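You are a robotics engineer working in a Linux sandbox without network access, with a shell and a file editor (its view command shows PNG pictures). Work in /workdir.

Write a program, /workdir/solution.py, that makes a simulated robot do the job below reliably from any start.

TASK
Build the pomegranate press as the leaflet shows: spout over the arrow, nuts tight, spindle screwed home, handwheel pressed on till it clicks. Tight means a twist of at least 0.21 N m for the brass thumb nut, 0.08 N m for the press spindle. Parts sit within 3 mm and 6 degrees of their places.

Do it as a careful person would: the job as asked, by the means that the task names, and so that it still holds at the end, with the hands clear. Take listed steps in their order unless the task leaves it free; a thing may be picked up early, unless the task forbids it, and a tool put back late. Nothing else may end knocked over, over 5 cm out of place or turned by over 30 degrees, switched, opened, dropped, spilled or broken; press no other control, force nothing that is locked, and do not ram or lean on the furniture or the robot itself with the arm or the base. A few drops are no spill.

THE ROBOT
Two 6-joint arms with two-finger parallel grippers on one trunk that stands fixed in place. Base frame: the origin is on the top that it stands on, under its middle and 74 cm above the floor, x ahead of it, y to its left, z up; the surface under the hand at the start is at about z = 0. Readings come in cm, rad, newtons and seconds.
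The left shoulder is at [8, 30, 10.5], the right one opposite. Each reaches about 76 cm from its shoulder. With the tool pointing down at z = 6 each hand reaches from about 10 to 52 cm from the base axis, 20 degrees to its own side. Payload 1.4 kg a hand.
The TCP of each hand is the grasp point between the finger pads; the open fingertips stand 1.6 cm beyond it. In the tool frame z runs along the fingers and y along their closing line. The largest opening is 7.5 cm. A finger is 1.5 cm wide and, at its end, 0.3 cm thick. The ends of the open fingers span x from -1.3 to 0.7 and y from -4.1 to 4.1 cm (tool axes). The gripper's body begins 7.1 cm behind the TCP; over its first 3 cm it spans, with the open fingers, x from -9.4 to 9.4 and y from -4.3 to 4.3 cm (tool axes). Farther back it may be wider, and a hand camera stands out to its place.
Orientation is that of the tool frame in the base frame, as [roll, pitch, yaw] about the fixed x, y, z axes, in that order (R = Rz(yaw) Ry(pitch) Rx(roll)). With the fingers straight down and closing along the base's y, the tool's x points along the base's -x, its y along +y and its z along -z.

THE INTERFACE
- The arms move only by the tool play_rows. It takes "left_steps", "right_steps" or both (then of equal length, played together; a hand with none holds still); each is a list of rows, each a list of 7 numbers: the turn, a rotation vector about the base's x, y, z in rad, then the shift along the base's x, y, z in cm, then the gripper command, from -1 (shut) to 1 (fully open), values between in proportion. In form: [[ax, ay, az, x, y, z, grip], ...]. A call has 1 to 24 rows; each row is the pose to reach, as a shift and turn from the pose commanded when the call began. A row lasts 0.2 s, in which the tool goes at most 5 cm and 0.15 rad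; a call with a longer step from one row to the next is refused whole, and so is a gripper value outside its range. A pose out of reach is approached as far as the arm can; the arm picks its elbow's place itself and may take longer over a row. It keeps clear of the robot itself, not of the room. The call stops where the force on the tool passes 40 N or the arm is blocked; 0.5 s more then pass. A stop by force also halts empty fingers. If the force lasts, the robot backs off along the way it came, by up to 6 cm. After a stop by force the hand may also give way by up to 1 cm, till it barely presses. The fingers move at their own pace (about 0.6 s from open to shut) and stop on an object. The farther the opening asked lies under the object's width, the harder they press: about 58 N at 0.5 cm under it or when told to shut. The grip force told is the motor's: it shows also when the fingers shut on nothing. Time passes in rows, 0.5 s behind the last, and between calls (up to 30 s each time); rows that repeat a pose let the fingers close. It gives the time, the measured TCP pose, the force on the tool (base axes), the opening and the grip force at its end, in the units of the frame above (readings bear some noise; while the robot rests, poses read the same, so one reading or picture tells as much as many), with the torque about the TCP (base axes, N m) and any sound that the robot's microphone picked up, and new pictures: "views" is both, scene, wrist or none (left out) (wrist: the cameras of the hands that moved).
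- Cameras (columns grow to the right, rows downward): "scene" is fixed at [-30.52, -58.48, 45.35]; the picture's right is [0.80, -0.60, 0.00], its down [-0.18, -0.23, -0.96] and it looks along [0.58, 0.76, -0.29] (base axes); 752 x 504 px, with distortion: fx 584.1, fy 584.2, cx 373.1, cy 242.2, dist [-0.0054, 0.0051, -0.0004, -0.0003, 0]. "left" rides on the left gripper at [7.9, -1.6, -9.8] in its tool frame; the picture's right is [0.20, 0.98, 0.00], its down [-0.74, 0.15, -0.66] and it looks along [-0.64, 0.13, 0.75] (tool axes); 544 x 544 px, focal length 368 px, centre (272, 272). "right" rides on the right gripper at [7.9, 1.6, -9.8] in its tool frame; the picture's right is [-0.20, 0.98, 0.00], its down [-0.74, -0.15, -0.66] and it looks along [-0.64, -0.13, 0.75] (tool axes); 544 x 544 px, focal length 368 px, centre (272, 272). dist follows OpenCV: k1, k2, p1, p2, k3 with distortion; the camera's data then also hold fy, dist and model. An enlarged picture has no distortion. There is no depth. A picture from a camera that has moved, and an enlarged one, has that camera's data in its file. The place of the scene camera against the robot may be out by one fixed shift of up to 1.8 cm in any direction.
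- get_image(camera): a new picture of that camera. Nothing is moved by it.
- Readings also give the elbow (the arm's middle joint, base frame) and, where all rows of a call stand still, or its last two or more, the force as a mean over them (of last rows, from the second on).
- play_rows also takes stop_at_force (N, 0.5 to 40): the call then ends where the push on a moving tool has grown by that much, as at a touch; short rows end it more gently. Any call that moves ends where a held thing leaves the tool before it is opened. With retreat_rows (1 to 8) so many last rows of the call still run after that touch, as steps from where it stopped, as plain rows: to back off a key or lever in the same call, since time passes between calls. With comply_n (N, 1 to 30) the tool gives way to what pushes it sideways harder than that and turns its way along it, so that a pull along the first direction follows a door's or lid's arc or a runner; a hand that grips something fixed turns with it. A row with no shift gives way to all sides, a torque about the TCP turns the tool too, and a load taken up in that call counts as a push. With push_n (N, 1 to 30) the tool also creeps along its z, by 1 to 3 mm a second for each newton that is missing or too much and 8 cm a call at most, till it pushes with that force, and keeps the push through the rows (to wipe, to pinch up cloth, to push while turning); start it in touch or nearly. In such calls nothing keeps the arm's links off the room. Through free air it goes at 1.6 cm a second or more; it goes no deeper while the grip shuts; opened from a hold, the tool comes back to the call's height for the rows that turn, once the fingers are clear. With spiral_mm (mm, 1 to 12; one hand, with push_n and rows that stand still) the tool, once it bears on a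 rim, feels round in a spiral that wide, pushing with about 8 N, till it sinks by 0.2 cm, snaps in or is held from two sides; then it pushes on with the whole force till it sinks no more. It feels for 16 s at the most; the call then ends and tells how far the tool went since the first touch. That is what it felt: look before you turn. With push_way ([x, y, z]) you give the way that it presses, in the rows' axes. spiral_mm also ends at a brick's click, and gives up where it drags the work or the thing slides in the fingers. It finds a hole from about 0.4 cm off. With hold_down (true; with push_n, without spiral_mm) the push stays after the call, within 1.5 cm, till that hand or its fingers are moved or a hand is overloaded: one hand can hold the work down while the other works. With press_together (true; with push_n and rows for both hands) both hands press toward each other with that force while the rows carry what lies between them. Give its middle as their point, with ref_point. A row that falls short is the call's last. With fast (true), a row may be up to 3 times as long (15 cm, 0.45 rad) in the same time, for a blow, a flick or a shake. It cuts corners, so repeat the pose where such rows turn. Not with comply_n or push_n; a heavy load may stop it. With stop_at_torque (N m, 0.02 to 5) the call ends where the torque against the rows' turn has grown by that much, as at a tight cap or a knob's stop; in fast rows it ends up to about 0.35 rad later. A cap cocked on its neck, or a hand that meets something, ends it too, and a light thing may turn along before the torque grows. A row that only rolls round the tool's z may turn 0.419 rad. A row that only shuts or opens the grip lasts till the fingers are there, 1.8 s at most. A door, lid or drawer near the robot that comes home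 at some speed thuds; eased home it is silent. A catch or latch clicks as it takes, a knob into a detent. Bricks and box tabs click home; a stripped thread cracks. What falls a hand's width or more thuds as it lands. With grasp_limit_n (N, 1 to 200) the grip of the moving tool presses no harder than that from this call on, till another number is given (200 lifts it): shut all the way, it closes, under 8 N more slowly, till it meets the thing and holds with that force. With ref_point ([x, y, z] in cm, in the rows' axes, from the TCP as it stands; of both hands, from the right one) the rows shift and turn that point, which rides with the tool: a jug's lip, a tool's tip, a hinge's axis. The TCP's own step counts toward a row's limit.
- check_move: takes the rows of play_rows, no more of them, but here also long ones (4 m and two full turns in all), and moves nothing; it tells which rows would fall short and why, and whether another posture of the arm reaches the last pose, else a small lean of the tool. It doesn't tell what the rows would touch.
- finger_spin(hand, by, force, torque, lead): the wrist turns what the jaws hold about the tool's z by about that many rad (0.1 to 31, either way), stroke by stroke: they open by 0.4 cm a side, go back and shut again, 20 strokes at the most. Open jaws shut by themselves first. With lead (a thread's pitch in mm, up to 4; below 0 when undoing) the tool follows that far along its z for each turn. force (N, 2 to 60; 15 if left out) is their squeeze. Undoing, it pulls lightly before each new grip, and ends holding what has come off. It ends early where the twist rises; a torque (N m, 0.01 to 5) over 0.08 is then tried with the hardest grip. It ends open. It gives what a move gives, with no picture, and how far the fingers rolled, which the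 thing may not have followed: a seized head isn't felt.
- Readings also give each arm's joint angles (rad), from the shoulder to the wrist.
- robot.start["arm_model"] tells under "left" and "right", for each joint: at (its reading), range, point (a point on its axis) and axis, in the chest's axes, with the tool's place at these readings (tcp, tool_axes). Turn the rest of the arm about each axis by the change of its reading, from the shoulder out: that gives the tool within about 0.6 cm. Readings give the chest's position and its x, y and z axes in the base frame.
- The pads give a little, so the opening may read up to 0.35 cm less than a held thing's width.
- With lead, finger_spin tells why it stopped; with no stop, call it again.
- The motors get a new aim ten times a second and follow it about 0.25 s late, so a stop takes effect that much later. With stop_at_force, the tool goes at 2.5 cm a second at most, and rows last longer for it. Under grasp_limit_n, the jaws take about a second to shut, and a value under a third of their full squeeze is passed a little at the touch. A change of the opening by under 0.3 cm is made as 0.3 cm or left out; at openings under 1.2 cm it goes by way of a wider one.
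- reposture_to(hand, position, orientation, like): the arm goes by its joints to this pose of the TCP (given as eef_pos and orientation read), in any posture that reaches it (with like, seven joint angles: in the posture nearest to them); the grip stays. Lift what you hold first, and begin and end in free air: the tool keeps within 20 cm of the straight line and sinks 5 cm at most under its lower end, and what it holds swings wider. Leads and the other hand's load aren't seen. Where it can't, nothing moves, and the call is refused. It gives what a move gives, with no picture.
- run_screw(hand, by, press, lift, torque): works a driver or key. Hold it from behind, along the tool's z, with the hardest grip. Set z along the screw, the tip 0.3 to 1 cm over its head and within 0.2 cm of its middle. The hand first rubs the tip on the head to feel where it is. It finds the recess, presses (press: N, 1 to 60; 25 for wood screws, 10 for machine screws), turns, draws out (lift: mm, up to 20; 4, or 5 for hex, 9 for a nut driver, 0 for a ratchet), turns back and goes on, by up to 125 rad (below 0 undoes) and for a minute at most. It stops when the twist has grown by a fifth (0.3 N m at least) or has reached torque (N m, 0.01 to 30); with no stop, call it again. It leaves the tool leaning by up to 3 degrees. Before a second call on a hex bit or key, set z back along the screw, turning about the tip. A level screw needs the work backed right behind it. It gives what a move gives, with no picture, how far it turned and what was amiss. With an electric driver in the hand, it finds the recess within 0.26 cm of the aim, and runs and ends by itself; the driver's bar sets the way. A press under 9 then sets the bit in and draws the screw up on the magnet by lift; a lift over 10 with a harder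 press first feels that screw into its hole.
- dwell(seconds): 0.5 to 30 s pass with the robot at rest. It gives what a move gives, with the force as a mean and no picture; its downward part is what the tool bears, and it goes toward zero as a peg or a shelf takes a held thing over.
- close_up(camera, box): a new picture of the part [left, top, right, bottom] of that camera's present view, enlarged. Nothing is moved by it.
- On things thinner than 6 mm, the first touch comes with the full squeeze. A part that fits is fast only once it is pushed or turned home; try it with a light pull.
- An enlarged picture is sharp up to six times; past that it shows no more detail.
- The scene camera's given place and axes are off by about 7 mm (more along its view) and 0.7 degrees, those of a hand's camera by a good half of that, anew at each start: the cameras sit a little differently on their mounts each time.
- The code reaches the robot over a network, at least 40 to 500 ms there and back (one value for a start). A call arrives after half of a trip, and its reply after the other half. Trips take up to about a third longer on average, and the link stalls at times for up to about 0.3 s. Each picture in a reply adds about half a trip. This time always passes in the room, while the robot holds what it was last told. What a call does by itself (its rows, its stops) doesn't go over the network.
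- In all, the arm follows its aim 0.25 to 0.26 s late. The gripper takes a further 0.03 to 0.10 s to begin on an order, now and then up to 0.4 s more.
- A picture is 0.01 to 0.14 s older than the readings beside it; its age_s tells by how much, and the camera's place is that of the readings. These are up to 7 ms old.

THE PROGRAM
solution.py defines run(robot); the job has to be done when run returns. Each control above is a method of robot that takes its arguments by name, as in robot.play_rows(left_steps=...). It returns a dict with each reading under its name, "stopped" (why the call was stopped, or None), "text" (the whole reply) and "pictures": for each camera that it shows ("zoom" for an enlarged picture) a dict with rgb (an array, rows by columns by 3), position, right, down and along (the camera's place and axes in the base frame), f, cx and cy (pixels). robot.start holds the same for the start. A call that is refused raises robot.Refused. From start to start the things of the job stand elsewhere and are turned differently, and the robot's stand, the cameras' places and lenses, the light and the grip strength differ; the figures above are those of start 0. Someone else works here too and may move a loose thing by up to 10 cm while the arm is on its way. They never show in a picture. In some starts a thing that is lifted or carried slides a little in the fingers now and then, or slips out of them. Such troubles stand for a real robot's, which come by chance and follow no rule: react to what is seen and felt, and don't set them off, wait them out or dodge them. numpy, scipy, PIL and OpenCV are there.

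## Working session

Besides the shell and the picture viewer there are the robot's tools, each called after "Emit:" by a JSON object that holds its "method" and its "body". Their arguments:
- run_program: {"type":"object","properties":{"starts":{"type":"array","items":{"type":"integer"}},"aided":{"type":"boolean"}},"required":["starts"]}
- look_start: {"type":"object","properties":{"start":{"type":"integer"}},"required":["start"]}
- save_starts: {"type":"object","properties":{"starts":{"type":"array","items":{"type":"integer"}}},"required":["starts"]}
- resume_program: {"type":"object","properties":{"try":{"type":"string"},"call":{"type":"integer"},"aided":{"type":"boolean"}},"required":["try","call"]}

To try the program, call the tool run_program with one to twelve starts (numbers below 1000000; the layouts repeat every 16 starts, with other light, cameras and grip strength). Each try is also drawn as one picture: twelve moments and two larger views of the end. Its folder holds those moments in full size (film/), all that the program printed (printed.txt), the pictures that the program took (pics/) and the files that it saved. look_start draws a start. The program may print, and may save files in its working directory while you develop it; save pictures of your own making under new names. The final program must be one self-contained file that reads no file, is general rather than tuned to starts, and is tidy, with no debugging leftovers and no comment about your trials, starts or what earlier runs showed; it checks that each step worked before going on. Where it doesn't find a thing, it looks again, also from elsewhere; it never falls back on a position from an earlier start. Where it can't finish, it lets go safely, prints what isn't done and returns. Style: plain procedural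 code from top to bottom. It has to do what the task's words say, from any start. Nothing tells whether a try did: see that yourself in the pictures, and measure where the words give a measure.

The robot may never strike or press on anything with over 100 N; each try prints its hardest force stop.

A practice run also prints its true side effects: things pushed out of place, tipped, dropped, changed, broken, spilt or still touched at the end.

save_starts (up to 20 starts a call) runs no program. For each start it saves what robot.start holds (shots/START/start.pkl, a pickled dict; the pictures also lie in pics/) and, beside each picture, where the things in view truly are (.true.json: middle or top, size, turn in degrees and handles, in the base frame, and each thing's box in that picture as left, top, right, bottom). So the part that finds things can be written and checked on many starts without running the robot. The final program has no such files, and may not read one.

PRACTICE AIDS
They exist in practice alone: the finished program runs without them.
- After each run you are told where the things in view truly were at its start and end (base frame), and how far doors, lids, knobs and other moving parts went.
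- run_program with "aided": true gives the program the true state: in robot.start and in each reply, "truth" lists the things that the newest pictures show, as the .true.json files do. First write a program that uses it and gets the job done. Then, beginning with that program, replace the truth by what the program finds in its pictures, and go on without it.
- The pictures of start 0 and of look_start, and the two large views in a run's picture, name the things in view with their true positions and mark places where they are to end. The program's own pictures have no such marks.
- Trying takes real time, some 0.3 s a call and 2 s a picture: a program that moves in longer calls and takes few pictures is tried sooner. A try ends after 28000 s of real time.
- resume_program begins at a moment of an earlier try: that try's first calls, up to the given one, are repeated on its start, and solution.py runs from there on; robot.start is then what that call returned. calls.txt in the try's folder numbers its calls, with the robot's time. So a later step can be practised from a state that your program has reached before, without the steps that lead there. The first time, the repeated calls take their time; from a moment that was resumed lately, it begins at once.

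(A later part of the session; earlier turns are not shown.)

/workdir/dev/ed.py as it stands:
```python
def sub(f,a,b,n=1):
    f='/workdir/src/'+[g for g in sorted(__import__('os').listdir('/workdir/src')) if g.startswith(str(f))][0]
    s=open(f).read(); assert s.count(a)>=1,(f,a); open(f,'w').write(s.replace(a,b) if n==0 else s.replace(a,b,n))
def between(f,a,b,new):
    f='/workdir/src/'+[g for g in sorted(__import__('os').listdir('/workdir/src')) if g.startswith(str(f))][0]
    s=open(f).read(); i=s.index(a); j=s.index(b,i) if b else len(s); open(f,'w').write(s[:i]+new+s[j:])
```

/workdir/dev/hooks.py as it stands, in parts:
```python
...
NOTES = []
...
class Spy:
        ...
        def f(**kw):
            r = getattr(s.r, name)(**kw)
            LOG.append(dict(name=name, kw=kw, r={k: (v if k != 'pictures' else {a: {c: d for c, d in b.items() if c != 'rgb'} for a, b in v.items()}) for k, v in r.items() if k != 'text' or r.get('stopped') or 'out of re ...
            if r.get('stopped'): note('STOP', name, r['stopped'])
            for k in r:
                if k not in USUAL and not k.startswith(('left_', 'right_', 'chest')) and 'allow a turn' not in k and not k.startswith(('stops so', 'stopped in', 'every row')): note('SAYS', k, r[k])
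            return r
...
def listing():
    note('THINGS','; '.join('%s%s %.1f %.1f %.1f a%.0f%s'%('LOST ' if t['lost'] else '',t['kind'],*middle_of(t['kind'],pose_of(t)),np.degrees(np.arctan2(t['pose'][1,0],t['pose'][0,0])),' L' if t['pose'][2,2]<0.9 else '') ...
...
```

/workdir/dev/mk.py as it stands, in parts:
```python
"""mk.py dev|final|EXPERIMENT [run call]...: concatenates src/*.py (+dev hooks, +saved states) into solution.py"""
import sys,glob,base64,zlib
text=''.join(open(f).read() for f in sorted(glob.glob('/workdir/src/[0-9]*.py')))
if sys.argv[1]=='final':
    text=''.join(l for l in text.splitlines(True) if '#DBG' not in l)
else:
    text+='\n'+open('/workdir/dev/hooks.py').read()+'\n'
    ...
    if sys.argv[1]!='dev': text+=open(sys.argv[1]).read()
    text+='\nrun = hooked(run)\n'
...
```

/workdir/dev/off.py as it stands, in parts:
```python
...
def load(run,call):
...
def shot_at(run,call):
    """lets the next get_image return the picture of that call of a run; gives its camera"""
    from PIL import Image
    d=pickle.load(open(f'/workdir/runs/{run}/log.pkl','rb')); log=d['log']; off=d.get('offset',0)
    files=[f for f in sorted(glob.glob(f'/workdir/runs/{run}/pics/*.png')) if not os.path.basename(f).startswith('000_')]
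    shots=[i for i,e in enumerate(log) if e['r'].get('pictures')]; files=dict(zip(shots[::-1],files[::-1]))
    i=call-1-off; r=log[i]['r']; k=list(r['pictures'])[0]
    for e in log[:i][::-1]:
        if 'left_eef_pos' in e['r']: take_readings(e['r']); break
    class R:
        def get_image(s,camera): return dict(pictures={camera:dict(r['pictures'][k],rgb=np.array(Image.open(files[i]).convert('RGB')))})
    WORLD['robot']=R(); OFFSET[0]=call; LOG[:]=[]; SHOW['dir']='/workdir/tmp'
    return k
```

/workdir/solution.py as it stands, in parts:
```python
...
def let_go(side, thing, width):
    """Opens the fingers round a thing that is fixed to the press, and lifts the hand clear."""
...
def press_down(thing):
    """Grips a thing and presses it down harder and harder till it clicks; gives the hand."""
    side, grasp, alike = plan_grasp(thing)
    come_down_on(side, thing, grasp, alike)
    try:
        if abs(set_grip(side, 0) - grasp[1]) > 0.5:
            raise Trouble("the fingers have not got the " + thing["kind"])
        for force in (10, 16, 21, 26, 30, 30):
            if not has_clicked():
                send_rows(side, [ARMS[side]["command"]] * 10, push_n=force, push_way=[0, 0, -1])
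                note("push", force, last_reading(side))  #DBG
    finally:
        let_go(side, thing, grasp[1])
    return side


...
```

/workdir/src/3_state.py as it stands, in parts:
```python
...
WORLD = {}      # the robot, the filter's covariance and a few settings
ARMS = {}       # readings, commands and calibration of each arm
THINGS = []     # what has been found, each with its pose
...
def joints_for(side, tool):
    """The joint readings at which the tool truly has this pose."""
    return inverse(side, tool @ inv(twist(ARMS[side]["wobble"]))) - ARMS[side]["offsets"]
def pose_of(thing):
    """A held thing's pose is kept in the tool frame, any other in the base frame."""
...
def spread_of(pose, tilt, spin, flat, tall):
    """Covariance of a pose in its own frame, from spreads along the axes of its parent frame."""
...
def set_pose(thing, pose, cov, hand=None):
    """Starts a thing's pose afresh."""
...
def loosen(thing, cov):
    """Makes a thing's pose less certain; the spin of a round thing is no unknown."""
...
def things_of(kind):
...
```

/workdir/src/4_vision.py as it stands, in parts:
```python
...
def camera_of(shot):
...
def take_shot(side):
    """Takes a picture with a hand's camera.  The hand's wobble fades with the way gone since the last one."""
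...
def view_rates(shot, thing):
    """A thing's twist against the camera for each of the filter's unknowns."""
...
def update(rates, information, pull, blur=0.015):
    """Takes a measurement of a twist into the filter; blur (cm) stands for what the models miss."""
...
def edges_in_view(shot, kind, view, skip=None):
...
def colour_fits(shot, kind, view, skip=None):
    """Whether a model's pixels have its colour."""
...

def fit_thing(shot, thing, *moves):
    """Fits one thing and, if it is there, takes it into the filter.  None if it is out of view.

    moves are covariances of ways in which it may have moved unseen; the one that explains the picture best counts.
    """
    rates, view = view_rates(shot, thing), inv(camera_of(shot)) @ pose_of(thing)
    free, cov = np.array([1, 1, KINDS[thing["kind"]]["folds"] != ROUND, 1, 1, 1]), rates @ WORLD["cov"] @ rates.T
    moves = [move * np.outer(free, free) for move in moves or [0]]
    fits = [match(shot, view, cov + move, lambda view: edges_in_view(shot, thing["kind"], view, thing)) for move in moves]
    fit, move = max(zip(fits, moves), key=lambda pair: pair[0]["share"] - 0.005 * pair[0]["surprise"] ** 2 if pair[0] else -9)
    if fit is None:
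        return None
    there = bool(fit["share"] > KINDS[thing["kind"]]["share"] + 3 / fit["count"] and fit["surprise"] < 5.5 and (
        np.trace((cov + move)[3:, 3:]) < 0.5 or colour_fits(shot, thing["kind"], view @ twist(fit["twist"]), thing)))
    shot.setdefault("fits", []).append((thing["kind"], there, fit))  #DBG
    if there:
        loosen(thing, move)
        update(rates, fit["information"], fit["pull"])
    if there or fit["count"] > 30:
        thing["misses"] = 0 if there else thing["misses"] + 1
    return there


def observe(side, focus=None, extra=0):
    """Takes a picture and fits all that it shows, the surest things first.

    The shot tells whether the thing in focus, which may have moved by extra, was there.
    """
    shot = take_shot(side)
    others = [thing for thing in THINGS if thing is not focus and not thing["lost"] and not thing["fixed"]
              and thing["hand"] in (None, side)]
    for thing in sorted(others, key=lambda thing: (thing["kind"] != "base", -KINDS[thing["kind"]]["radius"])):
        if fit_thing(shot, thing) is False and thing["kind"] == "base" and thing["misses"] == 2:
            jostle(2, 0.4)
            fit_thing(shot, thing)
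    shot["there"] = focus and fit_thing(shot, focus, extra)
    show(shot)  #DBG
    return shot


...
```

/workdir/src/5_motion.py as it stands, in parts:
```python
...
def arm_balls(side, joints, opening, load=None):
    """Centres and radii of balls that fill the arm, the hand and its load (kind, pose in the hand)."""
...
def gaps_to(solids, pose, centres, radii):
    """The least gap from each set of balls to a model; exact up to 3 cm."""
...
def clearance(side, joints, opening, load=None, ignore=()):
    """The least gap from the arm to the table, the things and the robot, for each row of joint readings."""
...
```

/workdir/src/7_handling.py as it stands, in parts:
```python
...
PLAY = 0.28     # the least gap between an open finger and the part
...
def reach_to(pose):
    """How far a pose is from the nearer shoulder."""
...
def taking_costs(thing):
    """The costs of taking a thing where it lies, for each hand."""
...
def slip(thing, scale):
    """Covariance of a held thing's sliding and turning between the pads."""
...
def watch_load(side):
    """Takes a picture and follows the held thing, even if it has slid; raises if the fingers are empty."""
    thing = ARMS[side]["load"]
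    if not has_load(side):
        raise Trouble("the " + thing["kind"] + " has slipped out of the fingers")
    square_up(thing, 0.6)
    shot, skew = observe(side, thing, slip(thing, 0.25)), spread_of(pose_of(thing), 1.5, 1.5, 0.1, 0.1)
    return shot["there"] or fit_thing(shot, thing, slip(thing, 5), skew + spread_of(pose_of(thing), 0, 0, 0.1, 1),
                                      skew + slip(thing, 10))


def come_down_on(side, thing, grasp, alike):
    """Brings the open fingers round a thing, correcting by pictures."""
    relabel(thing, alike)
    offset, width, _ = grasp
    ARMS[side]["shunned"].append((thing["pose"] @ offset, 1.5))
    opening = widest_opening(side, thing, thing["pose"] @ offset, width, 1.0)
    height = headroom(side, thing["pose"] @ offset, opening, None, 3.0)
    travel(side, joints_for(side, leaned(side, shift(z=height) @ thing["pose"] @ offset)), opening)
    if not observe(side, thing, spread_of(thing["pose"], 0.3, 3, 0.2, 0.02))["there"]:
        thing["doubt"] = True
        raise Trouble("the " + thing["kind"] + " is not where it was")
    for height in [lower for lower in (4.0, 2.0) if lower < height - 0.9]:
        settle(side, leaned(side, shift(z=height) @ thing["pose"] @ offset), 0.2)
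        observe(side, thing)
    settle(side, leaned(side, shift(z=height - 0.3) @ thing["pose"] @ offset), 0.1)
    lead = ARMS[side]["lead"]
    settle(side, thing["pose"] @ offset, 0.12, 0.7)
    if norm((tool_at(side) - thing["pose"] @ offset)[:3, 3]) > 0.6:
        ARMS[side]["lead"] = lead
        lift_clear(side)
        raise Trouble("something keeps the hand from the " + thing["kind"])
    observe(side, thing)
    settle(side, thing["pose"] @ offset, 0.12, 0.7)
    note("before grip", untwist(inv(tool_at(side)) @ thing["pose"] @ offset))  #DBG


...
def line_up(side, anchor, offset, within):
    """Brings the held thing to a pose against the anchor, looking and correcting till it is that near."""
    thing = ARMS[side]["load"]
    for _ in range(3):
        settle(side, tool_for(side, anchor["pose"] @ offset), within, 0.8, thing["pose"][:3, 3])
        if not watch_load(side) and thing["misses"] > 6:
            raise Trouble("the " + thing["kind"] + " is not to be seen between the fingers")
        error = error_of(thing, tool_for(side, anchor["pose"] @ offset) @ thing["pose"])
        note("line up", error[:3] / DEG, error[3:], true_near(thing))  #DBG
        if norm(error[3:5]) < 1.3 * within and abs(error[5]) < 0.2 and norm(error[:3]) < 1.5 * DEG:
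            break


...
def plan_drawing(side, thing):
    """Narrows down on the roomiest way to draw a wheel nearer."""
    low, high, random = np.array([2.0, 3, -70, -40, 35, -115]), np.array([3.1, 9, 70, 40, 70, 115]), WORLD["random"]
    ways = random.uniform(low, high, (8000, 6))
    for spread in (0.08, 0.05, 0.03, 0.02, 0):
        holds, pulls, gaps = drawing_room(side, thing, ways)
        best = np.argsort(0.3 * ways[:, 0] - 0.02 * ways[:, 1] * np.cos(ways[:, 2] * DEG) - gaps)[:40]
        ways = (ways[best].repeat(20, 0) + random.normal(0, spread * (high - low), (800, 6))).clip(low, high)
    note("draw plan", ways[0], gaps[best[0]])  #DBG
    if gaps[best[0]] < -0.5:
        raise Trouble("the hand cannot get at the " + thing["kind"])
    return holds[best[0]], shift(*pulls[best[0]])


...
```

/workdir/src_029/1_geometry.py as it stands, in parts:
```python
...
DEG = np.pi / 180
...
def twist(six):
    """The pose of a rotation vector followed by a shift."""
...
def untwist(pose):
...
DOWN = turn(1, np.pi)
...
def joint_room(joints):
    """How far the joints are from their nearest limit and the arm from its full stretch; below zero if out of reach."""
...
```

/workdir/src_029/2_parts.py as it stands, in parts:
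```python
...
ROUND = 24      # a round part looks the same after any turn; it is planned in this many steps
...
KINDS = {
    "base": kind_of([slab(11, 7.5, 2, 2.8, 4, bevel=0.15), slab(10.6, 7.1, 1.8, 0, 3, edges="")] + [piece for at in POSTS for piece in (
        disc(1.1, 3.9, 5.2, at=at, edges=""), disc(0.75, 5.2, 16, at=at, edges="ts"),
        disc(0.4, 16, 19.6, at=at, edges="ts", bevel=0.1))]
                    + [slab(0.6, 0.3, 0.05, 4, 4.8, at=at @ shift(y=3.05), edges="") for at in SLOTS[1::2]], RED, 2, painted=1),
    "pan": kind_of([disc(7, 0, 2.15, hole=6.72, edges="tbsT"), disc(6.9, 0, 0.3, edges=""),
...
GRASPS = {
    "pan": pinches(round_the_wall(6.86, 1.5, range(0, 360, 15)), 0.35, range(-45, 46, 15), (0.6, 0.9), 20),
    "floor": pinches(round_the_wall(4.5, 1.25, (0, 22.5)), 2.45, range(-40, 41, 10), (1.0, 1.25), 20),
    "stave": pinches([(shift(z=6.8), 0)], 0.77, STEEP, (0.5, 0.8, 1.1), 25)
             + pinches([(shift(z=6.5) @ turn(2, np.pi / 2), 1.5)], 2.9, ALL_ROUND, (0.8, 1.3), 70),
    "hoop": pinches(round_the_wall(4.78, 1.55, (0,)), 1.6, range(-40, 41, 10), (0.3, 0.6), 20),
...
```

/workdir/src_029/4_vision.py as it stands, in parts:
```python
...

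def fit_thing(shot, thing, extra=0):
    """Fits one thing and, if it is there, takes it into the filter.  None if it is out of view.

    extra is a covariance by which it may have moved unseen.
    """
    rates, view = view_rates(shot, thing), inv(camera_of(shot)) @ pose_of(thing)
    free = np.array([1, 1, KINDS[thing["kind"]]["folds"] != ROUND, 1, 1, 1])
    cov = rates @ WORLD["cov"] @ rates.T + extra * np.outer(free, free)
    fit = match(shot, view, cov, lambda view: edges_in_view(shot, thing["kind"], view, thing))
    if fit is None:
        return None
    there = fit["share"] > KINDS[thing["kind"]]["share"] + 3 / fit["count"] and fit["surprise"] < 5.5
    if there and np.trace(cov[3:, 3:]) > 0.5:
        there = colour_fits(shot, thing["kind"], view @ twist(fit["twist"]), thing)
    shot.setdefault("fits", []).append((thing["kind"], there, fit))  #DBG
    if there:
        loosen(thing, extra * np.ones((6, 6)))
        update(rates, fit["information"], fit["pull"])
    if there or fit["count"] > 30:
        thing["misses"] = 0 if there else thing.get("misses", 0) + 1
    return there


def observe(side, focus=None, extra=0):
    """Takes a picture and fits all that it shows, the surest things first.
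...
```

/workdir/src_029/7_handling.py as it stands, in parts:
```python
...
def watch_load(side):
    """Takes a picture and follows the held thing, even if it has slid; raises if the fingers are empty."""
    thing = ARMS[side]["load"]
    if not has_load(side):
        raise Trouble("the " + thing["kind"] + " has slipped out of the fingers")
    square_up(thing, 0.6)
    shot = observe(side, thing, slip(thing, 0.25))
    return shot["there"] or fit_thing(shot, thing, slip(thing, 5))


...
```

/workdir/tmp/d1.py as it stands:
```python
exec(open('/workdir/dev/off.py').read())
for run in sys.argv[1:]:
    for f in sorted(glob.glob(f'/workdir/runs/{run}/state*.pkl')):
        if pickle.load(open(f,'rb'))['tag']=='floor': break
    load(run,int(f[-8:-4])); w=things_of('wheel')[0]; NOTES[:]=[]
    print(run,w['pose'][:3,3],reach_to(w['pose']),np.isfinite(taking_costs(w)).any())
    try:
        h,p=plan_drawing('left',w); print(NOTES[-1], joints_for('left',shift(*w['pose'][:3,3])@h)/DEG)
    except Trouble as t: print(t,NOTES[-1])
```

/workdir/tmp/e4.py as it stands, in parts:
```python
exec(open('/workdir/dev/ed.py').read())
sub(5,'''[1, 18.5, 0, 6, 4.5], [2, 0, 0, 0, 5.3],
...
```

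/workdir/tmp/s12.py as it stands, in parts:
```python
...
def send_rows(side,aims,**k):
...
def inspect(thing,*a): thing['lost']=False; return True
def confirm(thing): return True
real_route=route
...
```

View /workdir/tmp/m.jpg

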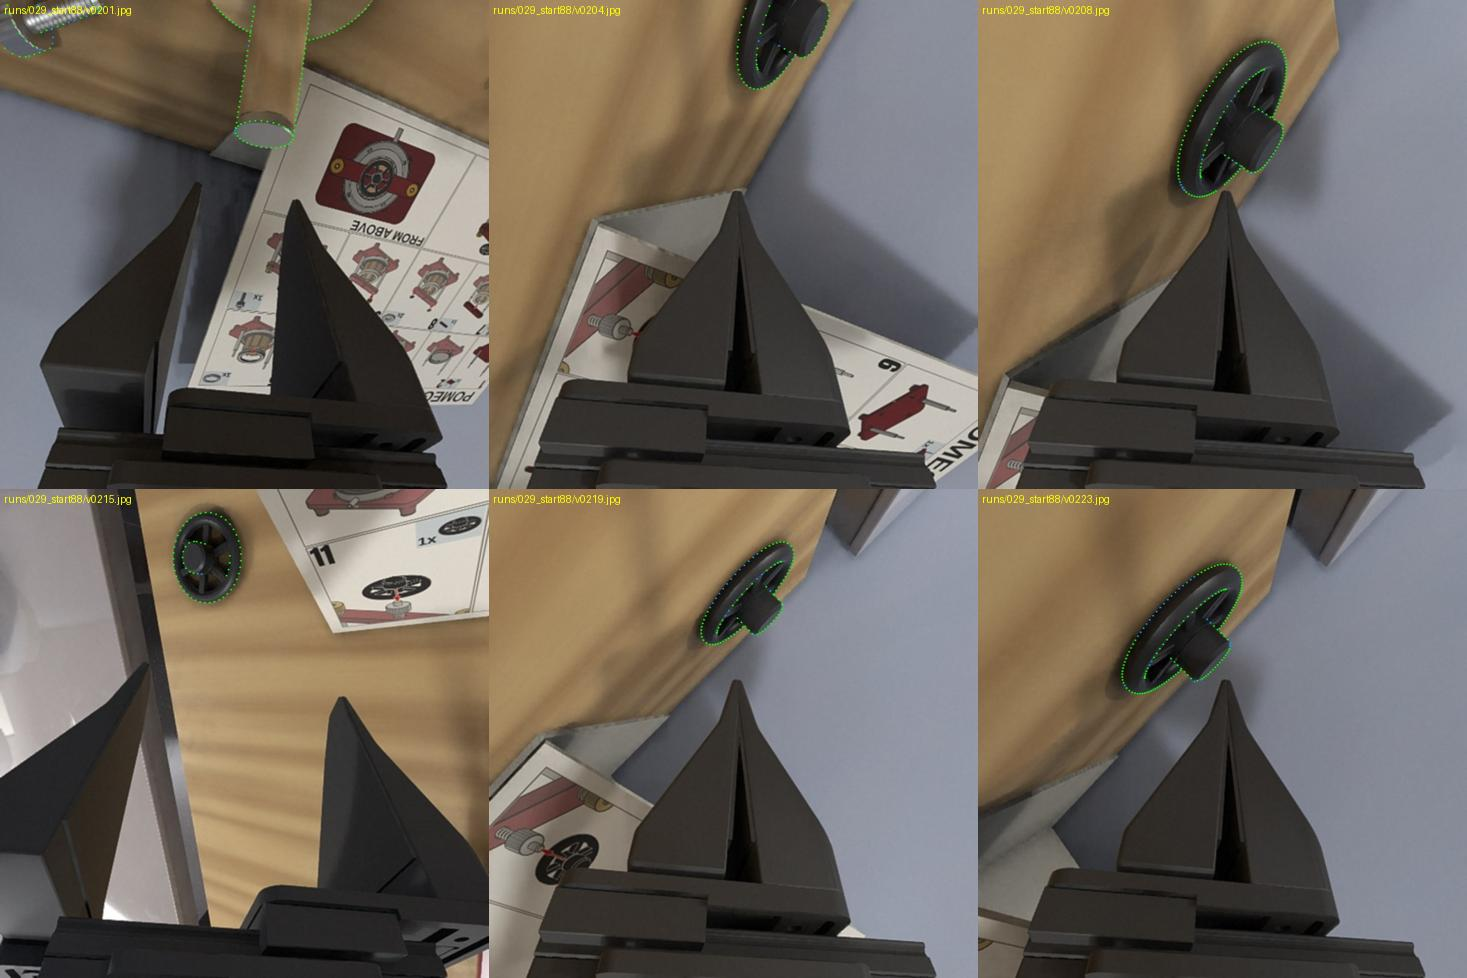

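```bash
cd /workdir && cat > tmp/e5.py <<'E'
exec(open('/workdir/dev/ed.py').read())
sub(7,'if gaps[best[0]] < -0.5:','if gaps[best[0]] < -1.3:')
sub(7,'np.argsort(0.3 * ways[:, 0] - 0.02 * ways[:, 1] * np.cos(ways[:, 2] * DEG) - gaps)','np.argsort(0.5 * ways[:, 0] - 0.02 * ways[:, 1] * np.cos(ways[:, 2] * DEG) - 0.01 * ways[:, 3] - gaps)')
E
python tmp/e5.py; OMP_NUM_THREADS=1 python tmp/d1.py 029_start72 029_start88 027_start72
sed -i 's/^def confirm(thing): return True/def confirm(thing): return True\ndef check_press():\n    n=len(list(close_looks(base,20,(25,10,35)))); note("plan press views",n)/' tmp/s12.py
cat > tmp/w1.py <<'E'
exec(open('/workdir/dev/off.py').read())
run='029_start91'; load(run,437); bar=things_of('bar')[0]; k=shot_at(run,449); g=[g for g in GRASPS['bar'] if norm(untwist(g[0]@DOWN)-[0,0,0,-0.08,0,1.85])<0.05][0]
set_pose(bar,inv(g[0]),np.zeros((6,6)),'left'); bar.update(grasp=g[0],width=3.4); loosen(bar,slip(bar,1)); ARMS['left']['load']=bar
for c in (449,453,456,461,472):
    shot_at(run,c); t=time.time(); print(c,watch_load('left'),untwist(bar['pose']@g[0])*[57,57,57,1,1,1],'%.1f s'%(time.time()-t))
E
OMP_NUM_THREADS=1 python tmp/w1.py
```

```text
029_start72 [58.7  85.6   0.02] 76.60363117080301 False
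134: draw plan [  2.09   8.76   9.12 -29.86  61.01  78.36] -0.89 [-51.49  78.28  29.48  21.    60.75 -96.5 ]
029_start88 [58.38 85.78  0.01] 76.51640363999651 False
153: draw plan [  2.56   5.82 -23.77 -16.19  59.15  66.31] -0.58 [-48.96  74.98  33.29  18.65  75.06 -75.71]
027_start72 [58.4  85.64 -0.02] 76.42749045082569 False
169: draw plan [  2.45   7.5  -14.95 -18.42  59.76  64.  ] -0.73 [-49.11  74.91  33.91  18.12  72.9  -74.41]
449 False [0. 0. 0. 0. 0. 0.] 0.3 s
453 False [0. 0. 0. 0. 0. 0.] 0.4 s
456 False [0. 0. 0. 0. 0. 0.] 0.4 s
461 False [0. 0. 0. 0. 0. 0.] 0.4 s
472 False [0. 0. 0. 0. 0. 0.] 0.4 s
```

```bash
cd /workdir && (for r in 029_start69 029_start72 029_start67; do echo $r; OMP_NUM_THREADS=1 python tmp/s12.py $r | grep -vE "plan (stave|pan|floor|hoop|washer)" | cut -c1-130; done > tmp/o1.txt 2>&1 &) ; for r in 029_start81 029_start91 027_start74; do echo $r; OMP_NUM_THREADS=1 python tmp/s12.py $r | grep -vE "plan (stave|pan|floor|hoop|washer)" | cut -c1-130; done > tmp/o2.txt 2>&1; sleep 45; cat tmp/o1.txt tmp/o2.txt | grep -vE "turning|plan (nut|spindle|plunger)"
```

```text
029_start69
112: draw plan [   2.03    4.63  -29.72   12.52   36.   -105.53] 0.97
117: draw [63.76 58.42  1.32] [-4.62  0.34 -0.  ] [-0.51  0.95  1.    0.63  1.7   2.02] 
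120: plan wheel 0 3.44 1.73 grasp [ 0.   -0.87  0.   -0.71  0.    2.22] [34.16 47.12  0.  ]
290: plan press views 3
290: plan bar 0 9.16 1.31 grasp [ 0.   -0.17  0.    2.76  0.    1.82] False
457: plan wheel 0 2.69 0.51 grasp [ 0.   -0.52  0.   -0.51  0.    2.44] False
73.69637656211853 2859
029_start72
72: route care 0.70
110: draw plan [  2.47   4.96 -31.02 -16.26  60.63  59.34] -0.60
114: draw [55.06 84.34  0.85] [-4.78 -1.34 -0.  ] [-0.87  1.34  0.47  0.39  1.3  -1.19] 
117: draw plan [  2.     3.47  13.84 -21.67  50.83  88.65] 1.00
120: draw [51.83 82.03  1.06] [-1.6  -3.08 -0.  ] [-0.88  1.08  0.91  0.4   1.27 -1.8 ] 
123: draw plan [  2.     6.83 -41.29   7.12  37.09 -94.6 ] 1.00
127: draw [49.69 80.28  1.31] [-6.78 -0.79 -0.  ] [-0.94  1.18  0.57  0.84  1.6   1.69] 
130: plan wheel 0 6.52 1.76 grasp [ 0.   -0.87  0.   -0.71  0.    2.22] [30.31 80.46  0.  ]
379: plan press views 3
379: plan bar 0 4.43 1.79 grasp [0.   0.7  0.   2.52 0.   1.69] False
561: plan wheel 0 2.55 1.16 grasp [0.   0.7  0.   0.47 0.   2.46] False
135.97057843208313 3817
029_start67
270: plan press views 3
270: plan bar 0 5.55 1.38 grasp [ 0.   -0.17  0.    0.76  0.    1.82] False
435: plan wheel 0 3.72 1.43 grasp [ 0.   -0.7   0.   -0.62  0.    2.34] False
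60.178351402282715 2802
029_start81
273: plan press views 3
273: plan bar 0 5.57 1.37 grasp [ 0.   -0.    0.   -0.08  0.    1.85] False
442: plan wheel 0 3.64 1.34 grasp [ 0.   -0.7   0.   -0.62  0.    2.34] False
57.53128147125244 2846
029_start91
68: route care 0.85
250: plan press views 3
250: plan bar 0 5.57 1.38 grasp [ 0.   -0.    0.   -0.08  0.    1.85] False
342: TROUBLE route [[-0.46 -0.17  1.61  1.5   1.13 -1.25]
 [ 2.03 -0.11  2.55  0.81  2.31 -1.38]] [[28.83 37.36 21.81]
 [11.79  9.49  4.68]] [1.08 0.23] [0.04 0.39]
342: TROUBLE the arm finds no free way  
346: plan press views 3
444: plan wheel 0 2.97 1.35 grasp [0.   0.7  0.   0.47 0.   2.46] False
122.71136450767517 3123
027_start74
Traceback (most recent call last):
  File "/workdir/tmp/s12.py", line 30, in <module>
    try: assemble(base); clear_hands()
         ~~~~~~~~^^^^^^
  File "all", line 2184, in assemble
  File "all", line 2152, in mount
  File "all", line 2135, in persist
  File "all", line 2115, in screw_on
  File "all", line 2110, in put_on
  File "all", line 2098, in set_in
  File "all", line 2076, in bring
  File "all", line 1488, in plan
Trouble: the hand cannot get at the spindle

266: plan press views 3
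266: plan bar 0 4.95 1.57 grasp [ 0.   -0.35  0.   -0.38  0.    1.77] False
394: TROUBLE the hand cannot get at the spindle  
398: plan press views 3
398: TROUBLE the hand cannot get at the spindle  
401: plan press views 3
401: TROUBLE the hand cannot get at the spindle  
68.49942541122437 2558
```

```bash
cd /workdir && cat > tmp/g1.py <<'E'
exec(open('/workdir/dev/off.py').read())
run='027_start74'; S=sorted(glob.glob(f'/workdir/runs/{run}/state*.pkl')); print([(int(f[-8:-4]),pickle.load(open(f,'rb'))['tag']) for f in S][-14:])
load(run,int(S[0][-8:-4])); sp=things_of('spindle')[0]; print(sp['pose'][:3,3],sp['pose'][:3,2],reach_to(sp['pose']),things_of('base')[0]['pose'][:3,3]); listing(); print(NOTES[-1])
for t in THINGS:
    if t['kind'] in('pan','floor','hoop','plunger','bar','stave','washer','nut'): t['lost']=True
new=ARM_BALLS
print('new',taking_costs(sp).min((1,2)))
ARM_BALLS=np.array([[0, 0, 0, 5, 4.6], [0, 0, 0, 13, 4.0], [0, 0, 0, 20, 3.6], [1, 0, 2, 0, 5.2], [1, 0, -2, 0, 5.2],[1, 6, 0, 6, 4.2], [1, 12, 0, 6, 3.4], [1, 18, 0, 6, 3.4], [2, 0, 0, 0, 4.4], [2, 0, 0, -4.5, 4.4],[2, 5.2, 0, -7.4, 3.6]])
print('old',taking_costs(sp).min((1,2)))
E
OMP_NUM_THREADS=1 python tmp/g1.py; grep -E "plan spindle|TROUBLE" runs/027_start74/notes.txt | cut -c1-140 | head; cat runs/027_start74/printed.txt | head -5; ls tmp/v04*.jpg
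```

```text
[(634, 'washer'), (673, 'put on nut'), (799, 'nut'), (806, 'trouble'), (841, 'put on nut'), (963, 'trouble'), (1003, 'trouble'), (1006, 'trouble'), (1042, 'put on spindle'), (1160, 'trouble'), (1200, 'spindle'), (1236, 'put on wheel'), (1255, 'wheel'), (1256, 'end')]
[ 27.42 -21.04   0.34] [-0.1   0.98  0.18] 23.219561024325227 [30.47  7.15  0.04]
57: THINGS base 30.5 7.2 9.9 a-91; leaflet 63.3 5.6 13.8 a-90; housing 41.8 -44.5 5.0 a-91; rack 24.2 -16.4 1.0 a90; bar 44.6 7.7 0.8 a103; pan 25.0 28.8 1.0 a-5; floor 44.0 27.2 0.7 a33; hoop 43.9 -13.5 1.1 a0; block 44.2 -28.7 1.3 a18; plunger 43.1 45.1 4.2 a0; wheel 61.9 35.8 1.1 a0; nut 15.5 -23.7 0.8 a0; nut 12.9 -15.0 0.7 a0; spindle 27.1 -17.6 1.0 a-174 L pics 0
new [inf inf]
old [inf inf]
806: TROUBLE the arm was stopped on its way T[30.0, 17.2, 18.9] y-178.0 t0 
963: TROUBLE the nut does not sit in its place T[30.0, 17.2, 18.9] y-177.0 t0 
1003: TROUBLE the hand cannot get at the spindle  
1006: TROUBLE the hand cannot get at the spindle  
1014: plan spindle 1 2.57 0.90 grasp [0.   1.05 0.   0.33 0.   5.62] False
1160: TROUBLE the spindle does not sit in its place  
The press is built.
troubles ['806: the arm was stopped on its way', '963: the nut does not sit in its place', '1003: the hand cannot get at the spindle  ', '1006: the hand cannot get at the spindle  ', '1160: the spindle does not sit in its place  ']
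calls 1256 cpu 235
tmp/v0449.jpg
tmp/v0453.jpg
tmp/v0456.jpg
tmp/v0461.jpg
tmp/v0472.jpg
```

```bash
cd /workdir && python tmp/mont.py tmp/m.jpg 3 0.5 tmp/v0449.jpg tmp/v0453.jpg tmp/v0472.jpg
```

```text
(no output)
```

View /workdir/tmp/m.jpg

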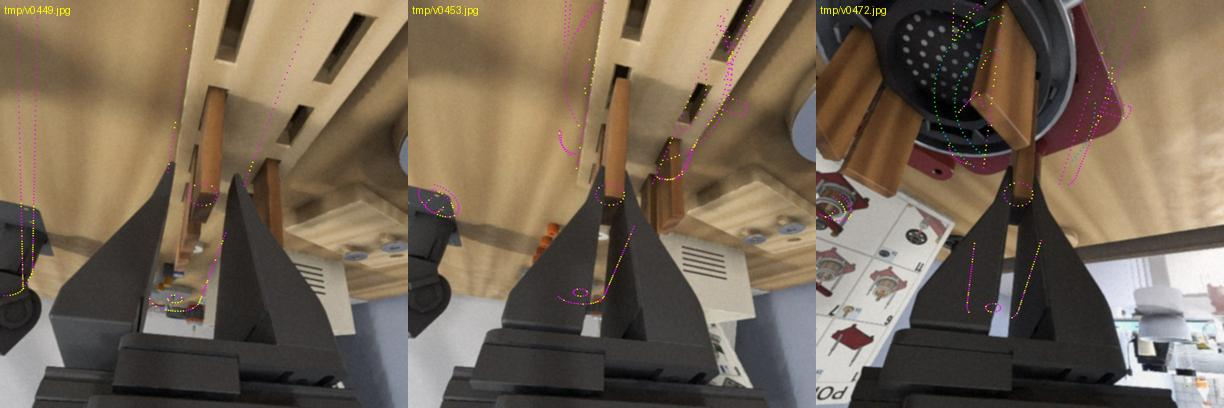

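```bash
cd /workdir && ls runs/029_start91/pics/*.png | wc -l; ls runs/029_start91/pics/*.png | sed -n '1,6p;$p' | xargs -n1 basename | tr '\n' ' '; grep -c get_image runs/029_start91/calls.txt; sed -n '447,450p' runs/029_start91/calls.txt | cut -c1-150
```

```text
302
000_left.png 000_right.png 000_scene.png 001_left.png 004_right.png 011_left.png 996_left.png 299
447 871.0 s play_rows
448 873.3 s play_rows
449 873.7 s get_image
450 875.2 s play_rows
```

```bash
cd /workdir && sed -i "s#files=\[f for f in sorted(glob.glob(f'/workdir/runs/{run}/pics/\*.png'))#files=[f for f in sorted(glob.glob(f'/workdir/runs/{run}/pics/*.png'),key=lambda f:int(os.path.basename(f).split('_')[0]))#" dev/off.py && OMP_NUM_THREADS=1 python tmp/w1.py
```

```text
449 True [-0.13  0.27  0.01  0.05 -0.    0.03] 0.2 s
453 False [-0.07  0.27  0.    0.05 -0.    0.03] 0.4 s
456 False [-0.04  0.27  0.    0.05 -0.    0.03] 0.3 s
461 False [-0.03  0.27  0.    0.05 -0.    0.03] 0.3 s
472 False [-0.02  0.27  0.    0.05 -0.    0.03] 0.4 s
```

```bash
cd /workdir && cat >> tmp/w1.py <<'E'
real=match
def match(shot,view,cov,ef):
    f=real(shot,view,cov,ef); 
    if f: print('   ',f['share'].round(2),int(f['count']),f['surprise'].round(1),f['twist']*[57,57,57,1,1,1],'colour',colour_fits(shot,'bar',view@twist(f['twist']),bar),WORLD['colour'])
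    return f
for c in (453,472):
    shot_at(run,c); shot=take_shot('left'); print(c); skew=spread_of(pose_of(bar),1.5,1.5,0.1,0.1)
    fit_thing(shot,bar,slip(bar,5),skew+spread_of(pose_of(bar),0,0,0.1,1),skew+slip(bar,10),skew+spread_of(pose_of(bar),0,0,0.5,1))
print(KINDS['bar']['colour'])
E
OMP_NUM_THREADS=1 python tmp/w1.py | tail -11
```

```text
453
    0.98 151 2.1 [ 0.37 -0.5  -0.11 -0.03  0.03 -0.92] colour False [ 0.27 -0.02  0.27]
    0.98 151 1.5 [ 0.66 -0.53 -0.12 -0.02  0.04 -0.93] colour False [ 0.28 -0.02  0.27]
    0.98 152 1.1 [ 0.62 -0.52 -0.12 -0.02  0.04 -0.93] colour False [ 0.27 -0.02  0.27]
    0.98 152 1.1 [ 0.62 -0.52 -0.13 -0.02  0.04 -0.93] colour False [ 0.27 -0.02  0.27]
472
    0.96 152 2.0 [ 0.38 -0.28 -0.12 -0.04  0.03 -0.9 ] colour False [ 0.25 -0.03  0.31]
    0.96 154 1.3 [ 0.43 -0.11 -0.05 -0.08  0.02 -0.85] colour False [ 0.25 -0.03  0.31]
    0.97 152 1.1 [ 0.77 -0.33 -0.16 -0.03  0.04 -0.92] colour False [ 0.26 -0.03  0.31]
    0.96 151 1.0 [ 0.67 -0.31 -0.14 -0.03  0.04 -0.91] colour False [ 0.26 -0.03  0.31]
[(0.45, 1.5), (-0.3, 0.2), (-1.0, 0.7)]
```

```bash
cd /workdir && cat > tmp/e6.py <<'E'
exec(open('/workdir/dev/ed.py').read())
between(4,'def fit_thing(shot','def observe(','''def fit_thing(shot, thing, extra=0):
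    """Fits one thing and, if it is there, takes it into the filter.  None if it is out of view.

    extra is a covariance by which it may have moved unseen.
    """
    rates, view = view_rates(shot, thing), inv(camera_of(shot)) @ pose_of(thing)
    free = np.array([1, 1, KINDS[thing["kind"]]["folds"] != ROUND, 1, 1, 1])
    cov = rates @ WORLD["cov"] @ rates.T + extra * np.outer(free, free)
    fit = match(shot, view, cov, lambda view: edges_in_view(shot, thing["kind"], view, thing))
    if fit is None:
        return None
    there = bool(fit["share"] > KINDS[thing["kind"]]["share"] + 3 / fit["count"] and fit["surprise"] < 5.5)
    if there and np.trace(cov[3:, 3:]) > 0.5 and not (thing["hand"] and fit["share"] > 0.8):
        there = bool(colour_fits(shot, thing["kind"], view @ twist(fit["twist"]), thing))
    shot.setdefault("fits", []).append((thing["kind"], there, fit))  #DBG
    if there:
        loosen(thing, extra * np.ones((6, 6)))
        update(rates, fit["information"], fit["pull"])
    if there or fit["count"] > 30:
        thing["misses"] = 0 if there else thing["misses"] + 1
    return there


''')
between(7,'    shot, skew = observe(','\n\n\ndef come_down_on','''    shot = observe(side, thing, slip(thing, 0.25))
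    return shot["there"] or fit_thing(shot, thing, slip(thing, 5) + spread_of(thing["pose"], 1, 1, 0.05, 0.05))''')
sub(7,'thing["misses"] > 6','thing["misses"] > 7')
E
python tmp/e6.py; sed -i '/^real=match/,$d' tmp/w1.py; OMP_NUM_THREADS=1 python tmp/w1.py; python dev/mk.py dev/full.py; cat dev/full.py
```

```text
449 True [-0.13  0.27  0.01  0.05 -0.    0.03] 0.2 s
453 True [-0.49 -0.03  0.05  0.14 -0.    0.89] 0.3 s
456 True [-0.28 -0.13  0.09  0.12  0.01  0.93] 0.2 s
461 True [-0.25 -0.04  0.13  0.11  0.01  0.93] 0.2 s
472 True [-0.43 -0.02  0.13  0.11  0.02  0.94] 0.2 s
2307 lines

real_run = run
def run(robot):
    if RESUME:
        resume(robot); globals().update(begin=lambda robot: None, survey=lambda: things_of('base')[0])
    try: real_run(robot)
    finally:
        print('troubles', [n.split(' T[')[0].replace(' TROUBLE', '')[:60] for n in NOTES if 'TROUBLE' in n][:8]); dump('end')
```

```bash
cd /workdir && echo 67; tmp/N 029_start67 85 100 220 | grep -v guard; echo 88; tmp/N 029_start88 470 485 220| grep -v guard; echo 81; grep -n "has not clicked" runs/029_start81/notes.txt | cut -c1-20;  tmp/N 029_start81 1 9999 170 | awk '/plan wheel/{n++} n>=1' | tail -32 | grep -v guard
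```

```text
67
88: before grip [ 0.    0.   -0.    0.04  0.02 -0.03]
91: in hand [-0.01  0.02  0.   -0.03  0.    0.02] 0.34
93: STOP play_rows stopped in row 5 (left hand): the held thing left the tool; the commanded pose is now the measured one
93: TROUBLE the arm was stopped on its way T[32.9, 50.3, 1.9] y-109.0 t8 
98: spout 1.06 0.57
98: detect pan 0.68 True [32.93 50.2   1.22]
100: plan pan 0 1.35 0.49 grasp [ 0.   -0.    1.05 -6.18  3.02  2.1 ] False
88
479: SAYS left hand out of reach, approached as far as the arm can row 4 (row 4: the arm would meet the robot's body; short by 0.5 cm and 0.0 rad)
479: TROUBLE the arm was stopped on its way T[16.4, 16.9, 4.3] y-83.0 t0 
483: plan stave 0 3.62 1.06 grasp [ 0.   -0.52  0.   -0.42  0.    7.13] False
81
1090:1071: TROUBLE t
1021: plan wheel 0 3.65 1.35 grasp [ 0.   -0.7   0.   -0.62  0.    2.34] False
1032: before grip [ 0.   -0.    0.    0.13 -0.05  0.03]
1035: in hand [ 0.    0.01 -0.    0.15  0.   -0.01] 2.30
1041: line up [-0.27  0.11 -0.  ] [-0.02 -0.18  0.03] 
1045: line up [-0.09  0.13 -0.  ] [-0.02 -0.08 -0.03] 
1046: sink 0.10 [ 0.01 -0.26 -0.  ] [-0.02 -0.06  0.04]  F[1.0, 1.0, 2.6] M[-0.01, 0.06, -0.03] w2.3
1047: sink 0.30 [ 0.13 -0.49 -0.  ] [-0.02 -0.03 -0.02]  F[0.9, 1.3, 3.1] M[-0.01, 0.15, -0.03] w2.3
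1048: sink 0 [0.13 0.16 0.  ] [-0.   -0.02 -0.03]  F[-1.9, 0.2, -2.0] M[0.05, -0.02, -0.07] w2.3
1051: RESULT wheel [ 0.82  0.63 -0.  ] [-0.   -0.01 -0.03]  
1059: before grip [-0.    0.    0.    0.03  0.   -0.02]
1061: push 10 F[-3.2, 0.9, 11.0] M[0.11, 0.33, 0.01] w2.3
1062: push 16 F[-7.7, 1.9, 17.7] M[0.07, 0.52, -0.06] w2.3
1063: push 21 F[-11.4, 1.7, 21.8] M[0.08, 0.61, -0.01] w2.3
1064: push 26 F[-15.8, 4.1, 27.5] M[-0.09, 0.64, -0.12] w2.3
1065: STOP play_rows stopped in row 10 (left hand): the force on the tool passed its limit at 40 N (the readings are from after the stop); the commanded pose is now the m
1065: push 30 F[-0.3, 1.5, 3.3] M[-0.02, 0.23, 0.03] w2.3
1066: push 30 F[-21.5, 2.8, 25.5] M[-0.45, 0.73, -0.11] w2.32
1071: RESULT wheel [ 1.24 -0.07 -0.  ] [-0.01 -0.03  0.16]  
1071: TROUBLE the wheel has not clicked  
1083: before grip [-0.    0.   -0.    0.    0.01  0.08]
1085: push 10 F[-4.5, -0.3, 10.8] M[0.06, 0.39, -0.03] w2.26
1086: push 16 F[-8.5, -0.2, 17.7] M[0.04, 0.46, -0.01] w2.26
1087: push 21 F[-12.4, 0.7, 21.7] M[0.06, 0.56, -0.04] w2.26
1088: SAYS heard snap
1088: push 26 F[-18.6, -1.2, 29.7] M[0.38, 0.64, 0.1] w2.26
1093: RESULT wheel [ 1.19 -0.24  0.  ] [-0.04 -0.01  0.01]  
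```

```bash
cd /workdir && echo 91;  tmp/N 029_start91 880 9999 170 | grep -vE "guard|stroke|line up|STOP play_rows .*torque" | head -60
```

```text
91
899: RESULT nut [-0.54 -0.57  0.  ] [ 0.03 -0.04  0.06] T[30.0, 18.8, 18.9] y-88.0 t0 
899: plan spindle 1 7.58 2.88 grasp [-0.   -2.09 -0.   -0.74  0.    4.68] [11.23 -8.75  0.56]
918: TROUBLE something keeps the hand from the spindle  
921: fingers right 0.94 0.49
921: plan spindle 0 7.51 2.53 grasp [-0.   -2.09 -0.   -0.33  0.    4.78] [32.95  5.34  0.56]
939: before grip [ 0.   -0.    0.   -0.05  0.01  0.  ]
942: in hand [ 0.    0.02  0.   -0.08  0.02  0.05] 2.71
955: sink 0.20 [ 0.16 -0.14 -0.  ] [ 0.08 -0.03  0.03]  F[0.5, -0.5, 1.8] M[-0.06, 0.12, 0.04] w2.71
958: plan spindle 0 2.31 1.08 grasp [ 0.   -0.7   0.   -0.47  0.    5.45] False
969: before grip [ 0.    0.    0.    0.01 -0.02  0.11]
972: in hand [ 0.    0.02 -0.   -0.04  0.    0.22] 2.71
989: sink 0.10 [-0.16 -1.25 -0.  ] [-0.03 -0.06  0.57]  F[0.0, 0.3, 7.5] M[0.07, 0.27, -0.04] w2.71
990: STOP play_rows stopped in row 2 (left hand): it sank and bears again, or is held from two sides; the commanded pose is now the measured one
990: SAYS the left tool went since the first touch [0.27, -0.05, -1.77]
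991: spiral [-0.   -1.34  0.  ] [ 0.22 -0.11  0.01]  F[-1.6, 1.4, -1.7] M[-0.02, -0.05, -0.01] w2.71
992: sink 0.30 [-0.02 -0.9   0.  ] [ 0.18 -0.01 -0.04]  F[-4.8, -1.4, -4.1] M[0.01, -0.45, 0.12] w2.71
993: sink 0 [-0.01 -0.5   0.  ] [ 0.14 -0.01  0.01]  F[-3.3, -1.9, -3.9] M[-0.01, -0.37, 0.07] w2.71
996: RESULT spindle [-0.67  0.16 -0.  ] [ 0.11 -0.15  0.04]  T[30.1, 28.1, 16.8] y90.0 t0
996: turning 0 [ 0.   -0.52  0.   -0.42  0.    5.53] 4.00
1006: before grip [-0.   -0.    0.    0.04  0.04 -0.04]
1118: RESULT spindle [1.18 0.57 0.  ] [0.08 0.02 0.  ]  T[30.1, 28.1, 16.8] y90.0 t0
1118: plan wheel 0 3.02 1.37 grasp [0.   0.7  0.   0.47 0.   2.46] False
1136: before grip [ 0.   -0.   -0.   -0.04 -0.02 -0.03]
1139: in hand [ 0.   -0.01  0.    0.15  0.01 -0.07] 2.28
1150: sink 0.10 [ 0.23  0.19 -0.  ] [-0.04  0.06  0.09]  F[0.4, 1.6, 2.9] M[-0.11, 0.04, -0.06] w2.24
1151: sink 0.30 [-0.25  0.32 -0.  ] [-0.06  0.1   0.07]  F[-0.2, 2.0, 2.9] M[0.03, 0.08, 0.03] w2.24
1152: sink 0 [ 0.46  0.18 -0.  ] [-0.04  0.07  0.03]  F[-2.8, -2.6, -3.9] M[0.12, 0.0, -0.01] w2.24
1155: RESULT wheel [-0.32 -0.01  0.  ] [-0.02  0.02  0.09]  
1165: before grip [ 0.   -0.    0.   -0.04  0.08  0.04]
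1167: push 10 F[-3.1, 0.6, 12.3] M[0.0, 0.34, -0.02] w2.31
1168: push 16 F[-6.3, 0.1, 18.1] M[0.01, 0.38, -0.06] w2.31
1169: push 21 F[-8.8, 0.9, 21.6] M[0.02, 0.52, -0.03] w2.31
1170: push 26 F[-11.9, -0.5, 28.2] M[0.0, 0.56, -0.05] w2.31
1171: push 30 F[-15.1, 0.8, 33.4] M[-0.1, 0.68, -0.1] w2.31
1172: STOP play_rows stopped in row 4 (left hand): the force on the tool passed its limit at 40 N (the readings are from after the stop); the commanded pose is now the me
1172: push 30 F[-2.5, 0.4, 4.5] M[0.01, 0.24, 0.05] w2.31
1177: RESULT wheel [ 0.37 -0.49 -0.  ] [-0.04 -0.02  0.15]  
1177: TROUBLE the wheel has not clicked  
1188: before grip [-0.   -0.   -0.   -0.02  0.08 -0.05]
1190: push 10 F[-3.6, 0.1, 11.9] M[0.01, 0.34, -0.01] w2.31
1191: push 16 F[-8.1, -3.1, 18.4] M[0.04, 0.56, 0.07] w2.31
1192: push 21 F[-12.2, -0.8, 21.6] M[0.01, 0.51, -0.06] w2.31
1193: SAYS heard snap
1193: push 26 F[-16.2, -2.1, 30.2] M[0.44, 0.66, 0.04] w2.34
1198: RESULT wheel [ 0.35 -0.63  0.  ] [-0.07 -0.08  0.04]  
```

```bash
cd /workdir && cat > tmp/e7.py <<'E'
exec(open('/workdir/dev/ed.py').read())
sub(7,'''                send_rows(side, [ARMS[side]["command"]] * 10, push_n=force, push_way=[0, 0, -1])
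''','''                send_rows(side, [ARMS[side]["command"]] * 10, push_n=force, push_way=[0, 0, -1], **({} if thing.get("pressed", 0) % 2 else dict(comply_n=3)))
''')
sub(7,'''    finally:
        let_go(side, thing, grasp[1])
    return side''','''    finally:
        thing["pressed"] = thing.get("pressed", 0) + 1  #DBG
        let_go(side, thing, grasp[1])
    return side''')
E
python tmp/e7.py; python dev/mk.py dev/full.py; python -c "import ast;ast.parse(open('/workdir/solution.py').read())"; OMP_NUM_THREADS=1 python tmp/s12.py 029_start84 | tail -3 | cut -c1-150
```

```text
2308 lines
263: plan press views 3
263: TROUBLE the hand cannot get at the bar  
41.956586599349976 1380
```

```bash
cd /workdir && cat > tmp/g2.py <<'E'
exec(open('/workdir/dev/off.py').read())
run='029_start84'; S=sorted(glob.glob(f'/workdir/runs/{run}/state*.pkl')); tags=[(int(f[-8:-4]),pickle.load(open(f,'rb'))['tag']) for f in S]
for c,t in tags:
    if t in('survey','plunger'):
        load(run,c); listing(); print(NOTES[-1]); print(taking_costs(things_of('bar')[0]).min((1,2)))
E
OMP_NUM_THREADS=1 python tmp/g2.py; OMP_NUM_THREADS=1 python tmp/s12.py 029_start84 | grep -v "plan stave" | tail -12 | cut -c1-150; grep -E "plan (wheel|bar|plunger|spindle)|TROUBLE" runs/029_start84/notes.txt | cut -c1-120
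```

```text
65: THINGS base 30.8 27.2 9.9 a-92; leaflet 63.4 24.4 13.8 a-91; housing 41.9 -24.6 4.7 a-92; rack 20.4 0.7 1.0 a67; bar 43.1 26.6 0.7 a93; pan 22.8 49.0 1.0 a-82; floor 45.3 46.4 0.6 a31; hoop 39.6 8.5 1.1 a0; block 38.2 -6.2 1.4 a10; plunger 41.0 60.4 4.2 a0; wheel 62.2 55.0 1.1 a0; nut 59.3 -0.4 0.6 a0; nut 19.2 16.9 0.6 a0; spindle 56.2 -5.6 0.7 a-9 L pics 0
[inf inf]
557: THINGS base 30.9 27.2 9.9 a-92; leaflet 63.4 24.3 13.9 a-91; housing 41.8 -24.6 4.8 a-92; rack 20.4 1.0 0.8 a67; bar 43.1 26.7 0.8 a93; pan 29.8 27.2 5.0 a-92; floor 30.9 27.1 5.2 a179; hoop 31.0 27.1 12.1 a-1; block 38.1 -6.1 1.3 a10; plunger 30.8 27.1 10.5 a-1; wheel 62.3 55.3 1.0 a0; nut 59.2 -0.5 0.6 a0; nut 19.2 17.0 0.8 a-0; spindle 56.1 -5.6 0.8 a-8 L pics 0
[1.36  inf]

65: plan pan 0 1.21 0.53 grasp [ 0.   -0.    3.14  0.47  6.86  2.1 ] False
80: plan floor 0 1.70 0.71 grasp [ 0.   -0.    0.39 -2.05  4.02  2.25] False
219: plan hoop 0 2.32 1.03 grasp [ 0.   -0.17  0.   -0.61  4.78  1.8 ] False
235: plan plunger 0 1.32 0.70 grasp [ 0.   -0.35  0.   -0.35  0.    5.39] False
255: plan press views 3
255: TROUBLE the hand cannot get at the bar  
260: plan press views 3
260: TROUBLE the hand cannot get at the bar  
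263: plan press views 3
263: TROUBLE the hand cannot get at the bar  
36.59241080284119 1380
525: plan plunger 0 1.35 0.72 grasp [ 0.   -0.35  0.   -0.35  0.    5.39] False
557: plan bar 0 6.57 1.36 grasp [ 0.   -0.    0.   -0.08  0.    1.85] False
1031: plan spindle 1 5.86 2.19 grasp [0.   0.7  0.   0.52 0.   5.94] [39.63  6.95  0.56]
1065: plan spindle 0 2.64 1.37 grasp [0.   1.05 0.   0.33 0.   5.62] False
1227: plan wheel 0 5.01 1.88 grasp [ 0.   -0.87  0.   -0.83  0.    2.4 ] False
```

```bash
cd /workdir && cat > tmp/g3.py <<'E'
exec(open('/workdir/dev/off.py').read())
run='029_start84'; load(run,557); good=things_of('bar')[0]['pose'].copy(); load(run,65); bad=things_of('bar')[0]['pose'].copy(); print(good,bad,sep='\n')
for c in (65,557):
  load(run,c); bar=things_of('bar')[0]
  for p in (good,bad):
    bar['pose']=p; out=[]
    for g in GRASPS['bar']:
        if abs(g[0][0,3])<0.2 and abs(g[0][0,2])<0.01:
          for al in KINDS['bar']['alike']:
            j=joints_for('left',p@al@g[0]); ce,r=arm_balls('left',j[None],3.4+2*PLAY)
            out.append('room %.2f tab %.2f all %.2f own %.2f'%(joint_room(j),(ce[0,:,2]-r).min(),clearance('left',j,3.96,None,[bar])[0],gaps_to(KINDS['bar']['solids'],p,ce,r)[0]))
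    print(c,taking_costs(bar).min(),out)
E
OMP_NUM_THREADS=1 python tmp/g3.py
```

```text
[[-0.05 -1.   -0.02 43.14]
 [ 1.   -0.05 -0.   26.66]
 [ 0.   -0.02  1.   -0.01]
 [ 0.    0.    0.    1.  ]]
[[-0.05 -1.   -0.07 43.16]
 [ 1.   -0.05 -0.   26.6 ]
 [-0.   -0.07  1.   -0.05]
 [ 0.    0.    0.    1.  ]]
65 1.3631718623957034 ['room 0.45 tab -0.01 all -0.01 own 0.30', 'room 0.54 tab -0.01 all -0.01 own 0.30', 'room 0.45 tab 0.24 all 0.24 own 0.30', 'room 0.53 tab 0.24 all 0.24 own 0.30']
65 inf ['room 0.45 tab -0.16 all -0.16 own 0.30', 'room 0.61 tab -0.16 all -0.16 own 0.30', 'room 0.45 tab 0.09 all 0.09 own 0.30', 'room 0.60 tab 0.08 all 0.08 own 0.30']
557 1.3628318000888668 ['room 0.45 tab -0.01 all -0.01 own 0.30', 'room 0.53 tab -0.01 all -0.01 own 0.30', 'room 0.45 tab 0.24 all 0.24 own 0.30', 'room 0.53 tab 0.24 all 0.24 own 0.30']
557 inf ['room 0.45 tab -0.16 all -0.16 own 0.30', 'room 0.61 tab -0.16 all -0.16 own 0.30', 'room 0.45 tab 0.09 all 0.09 own 0.30', 'room 0.60 tab 0.08 all 0.08 own 0.30']
```

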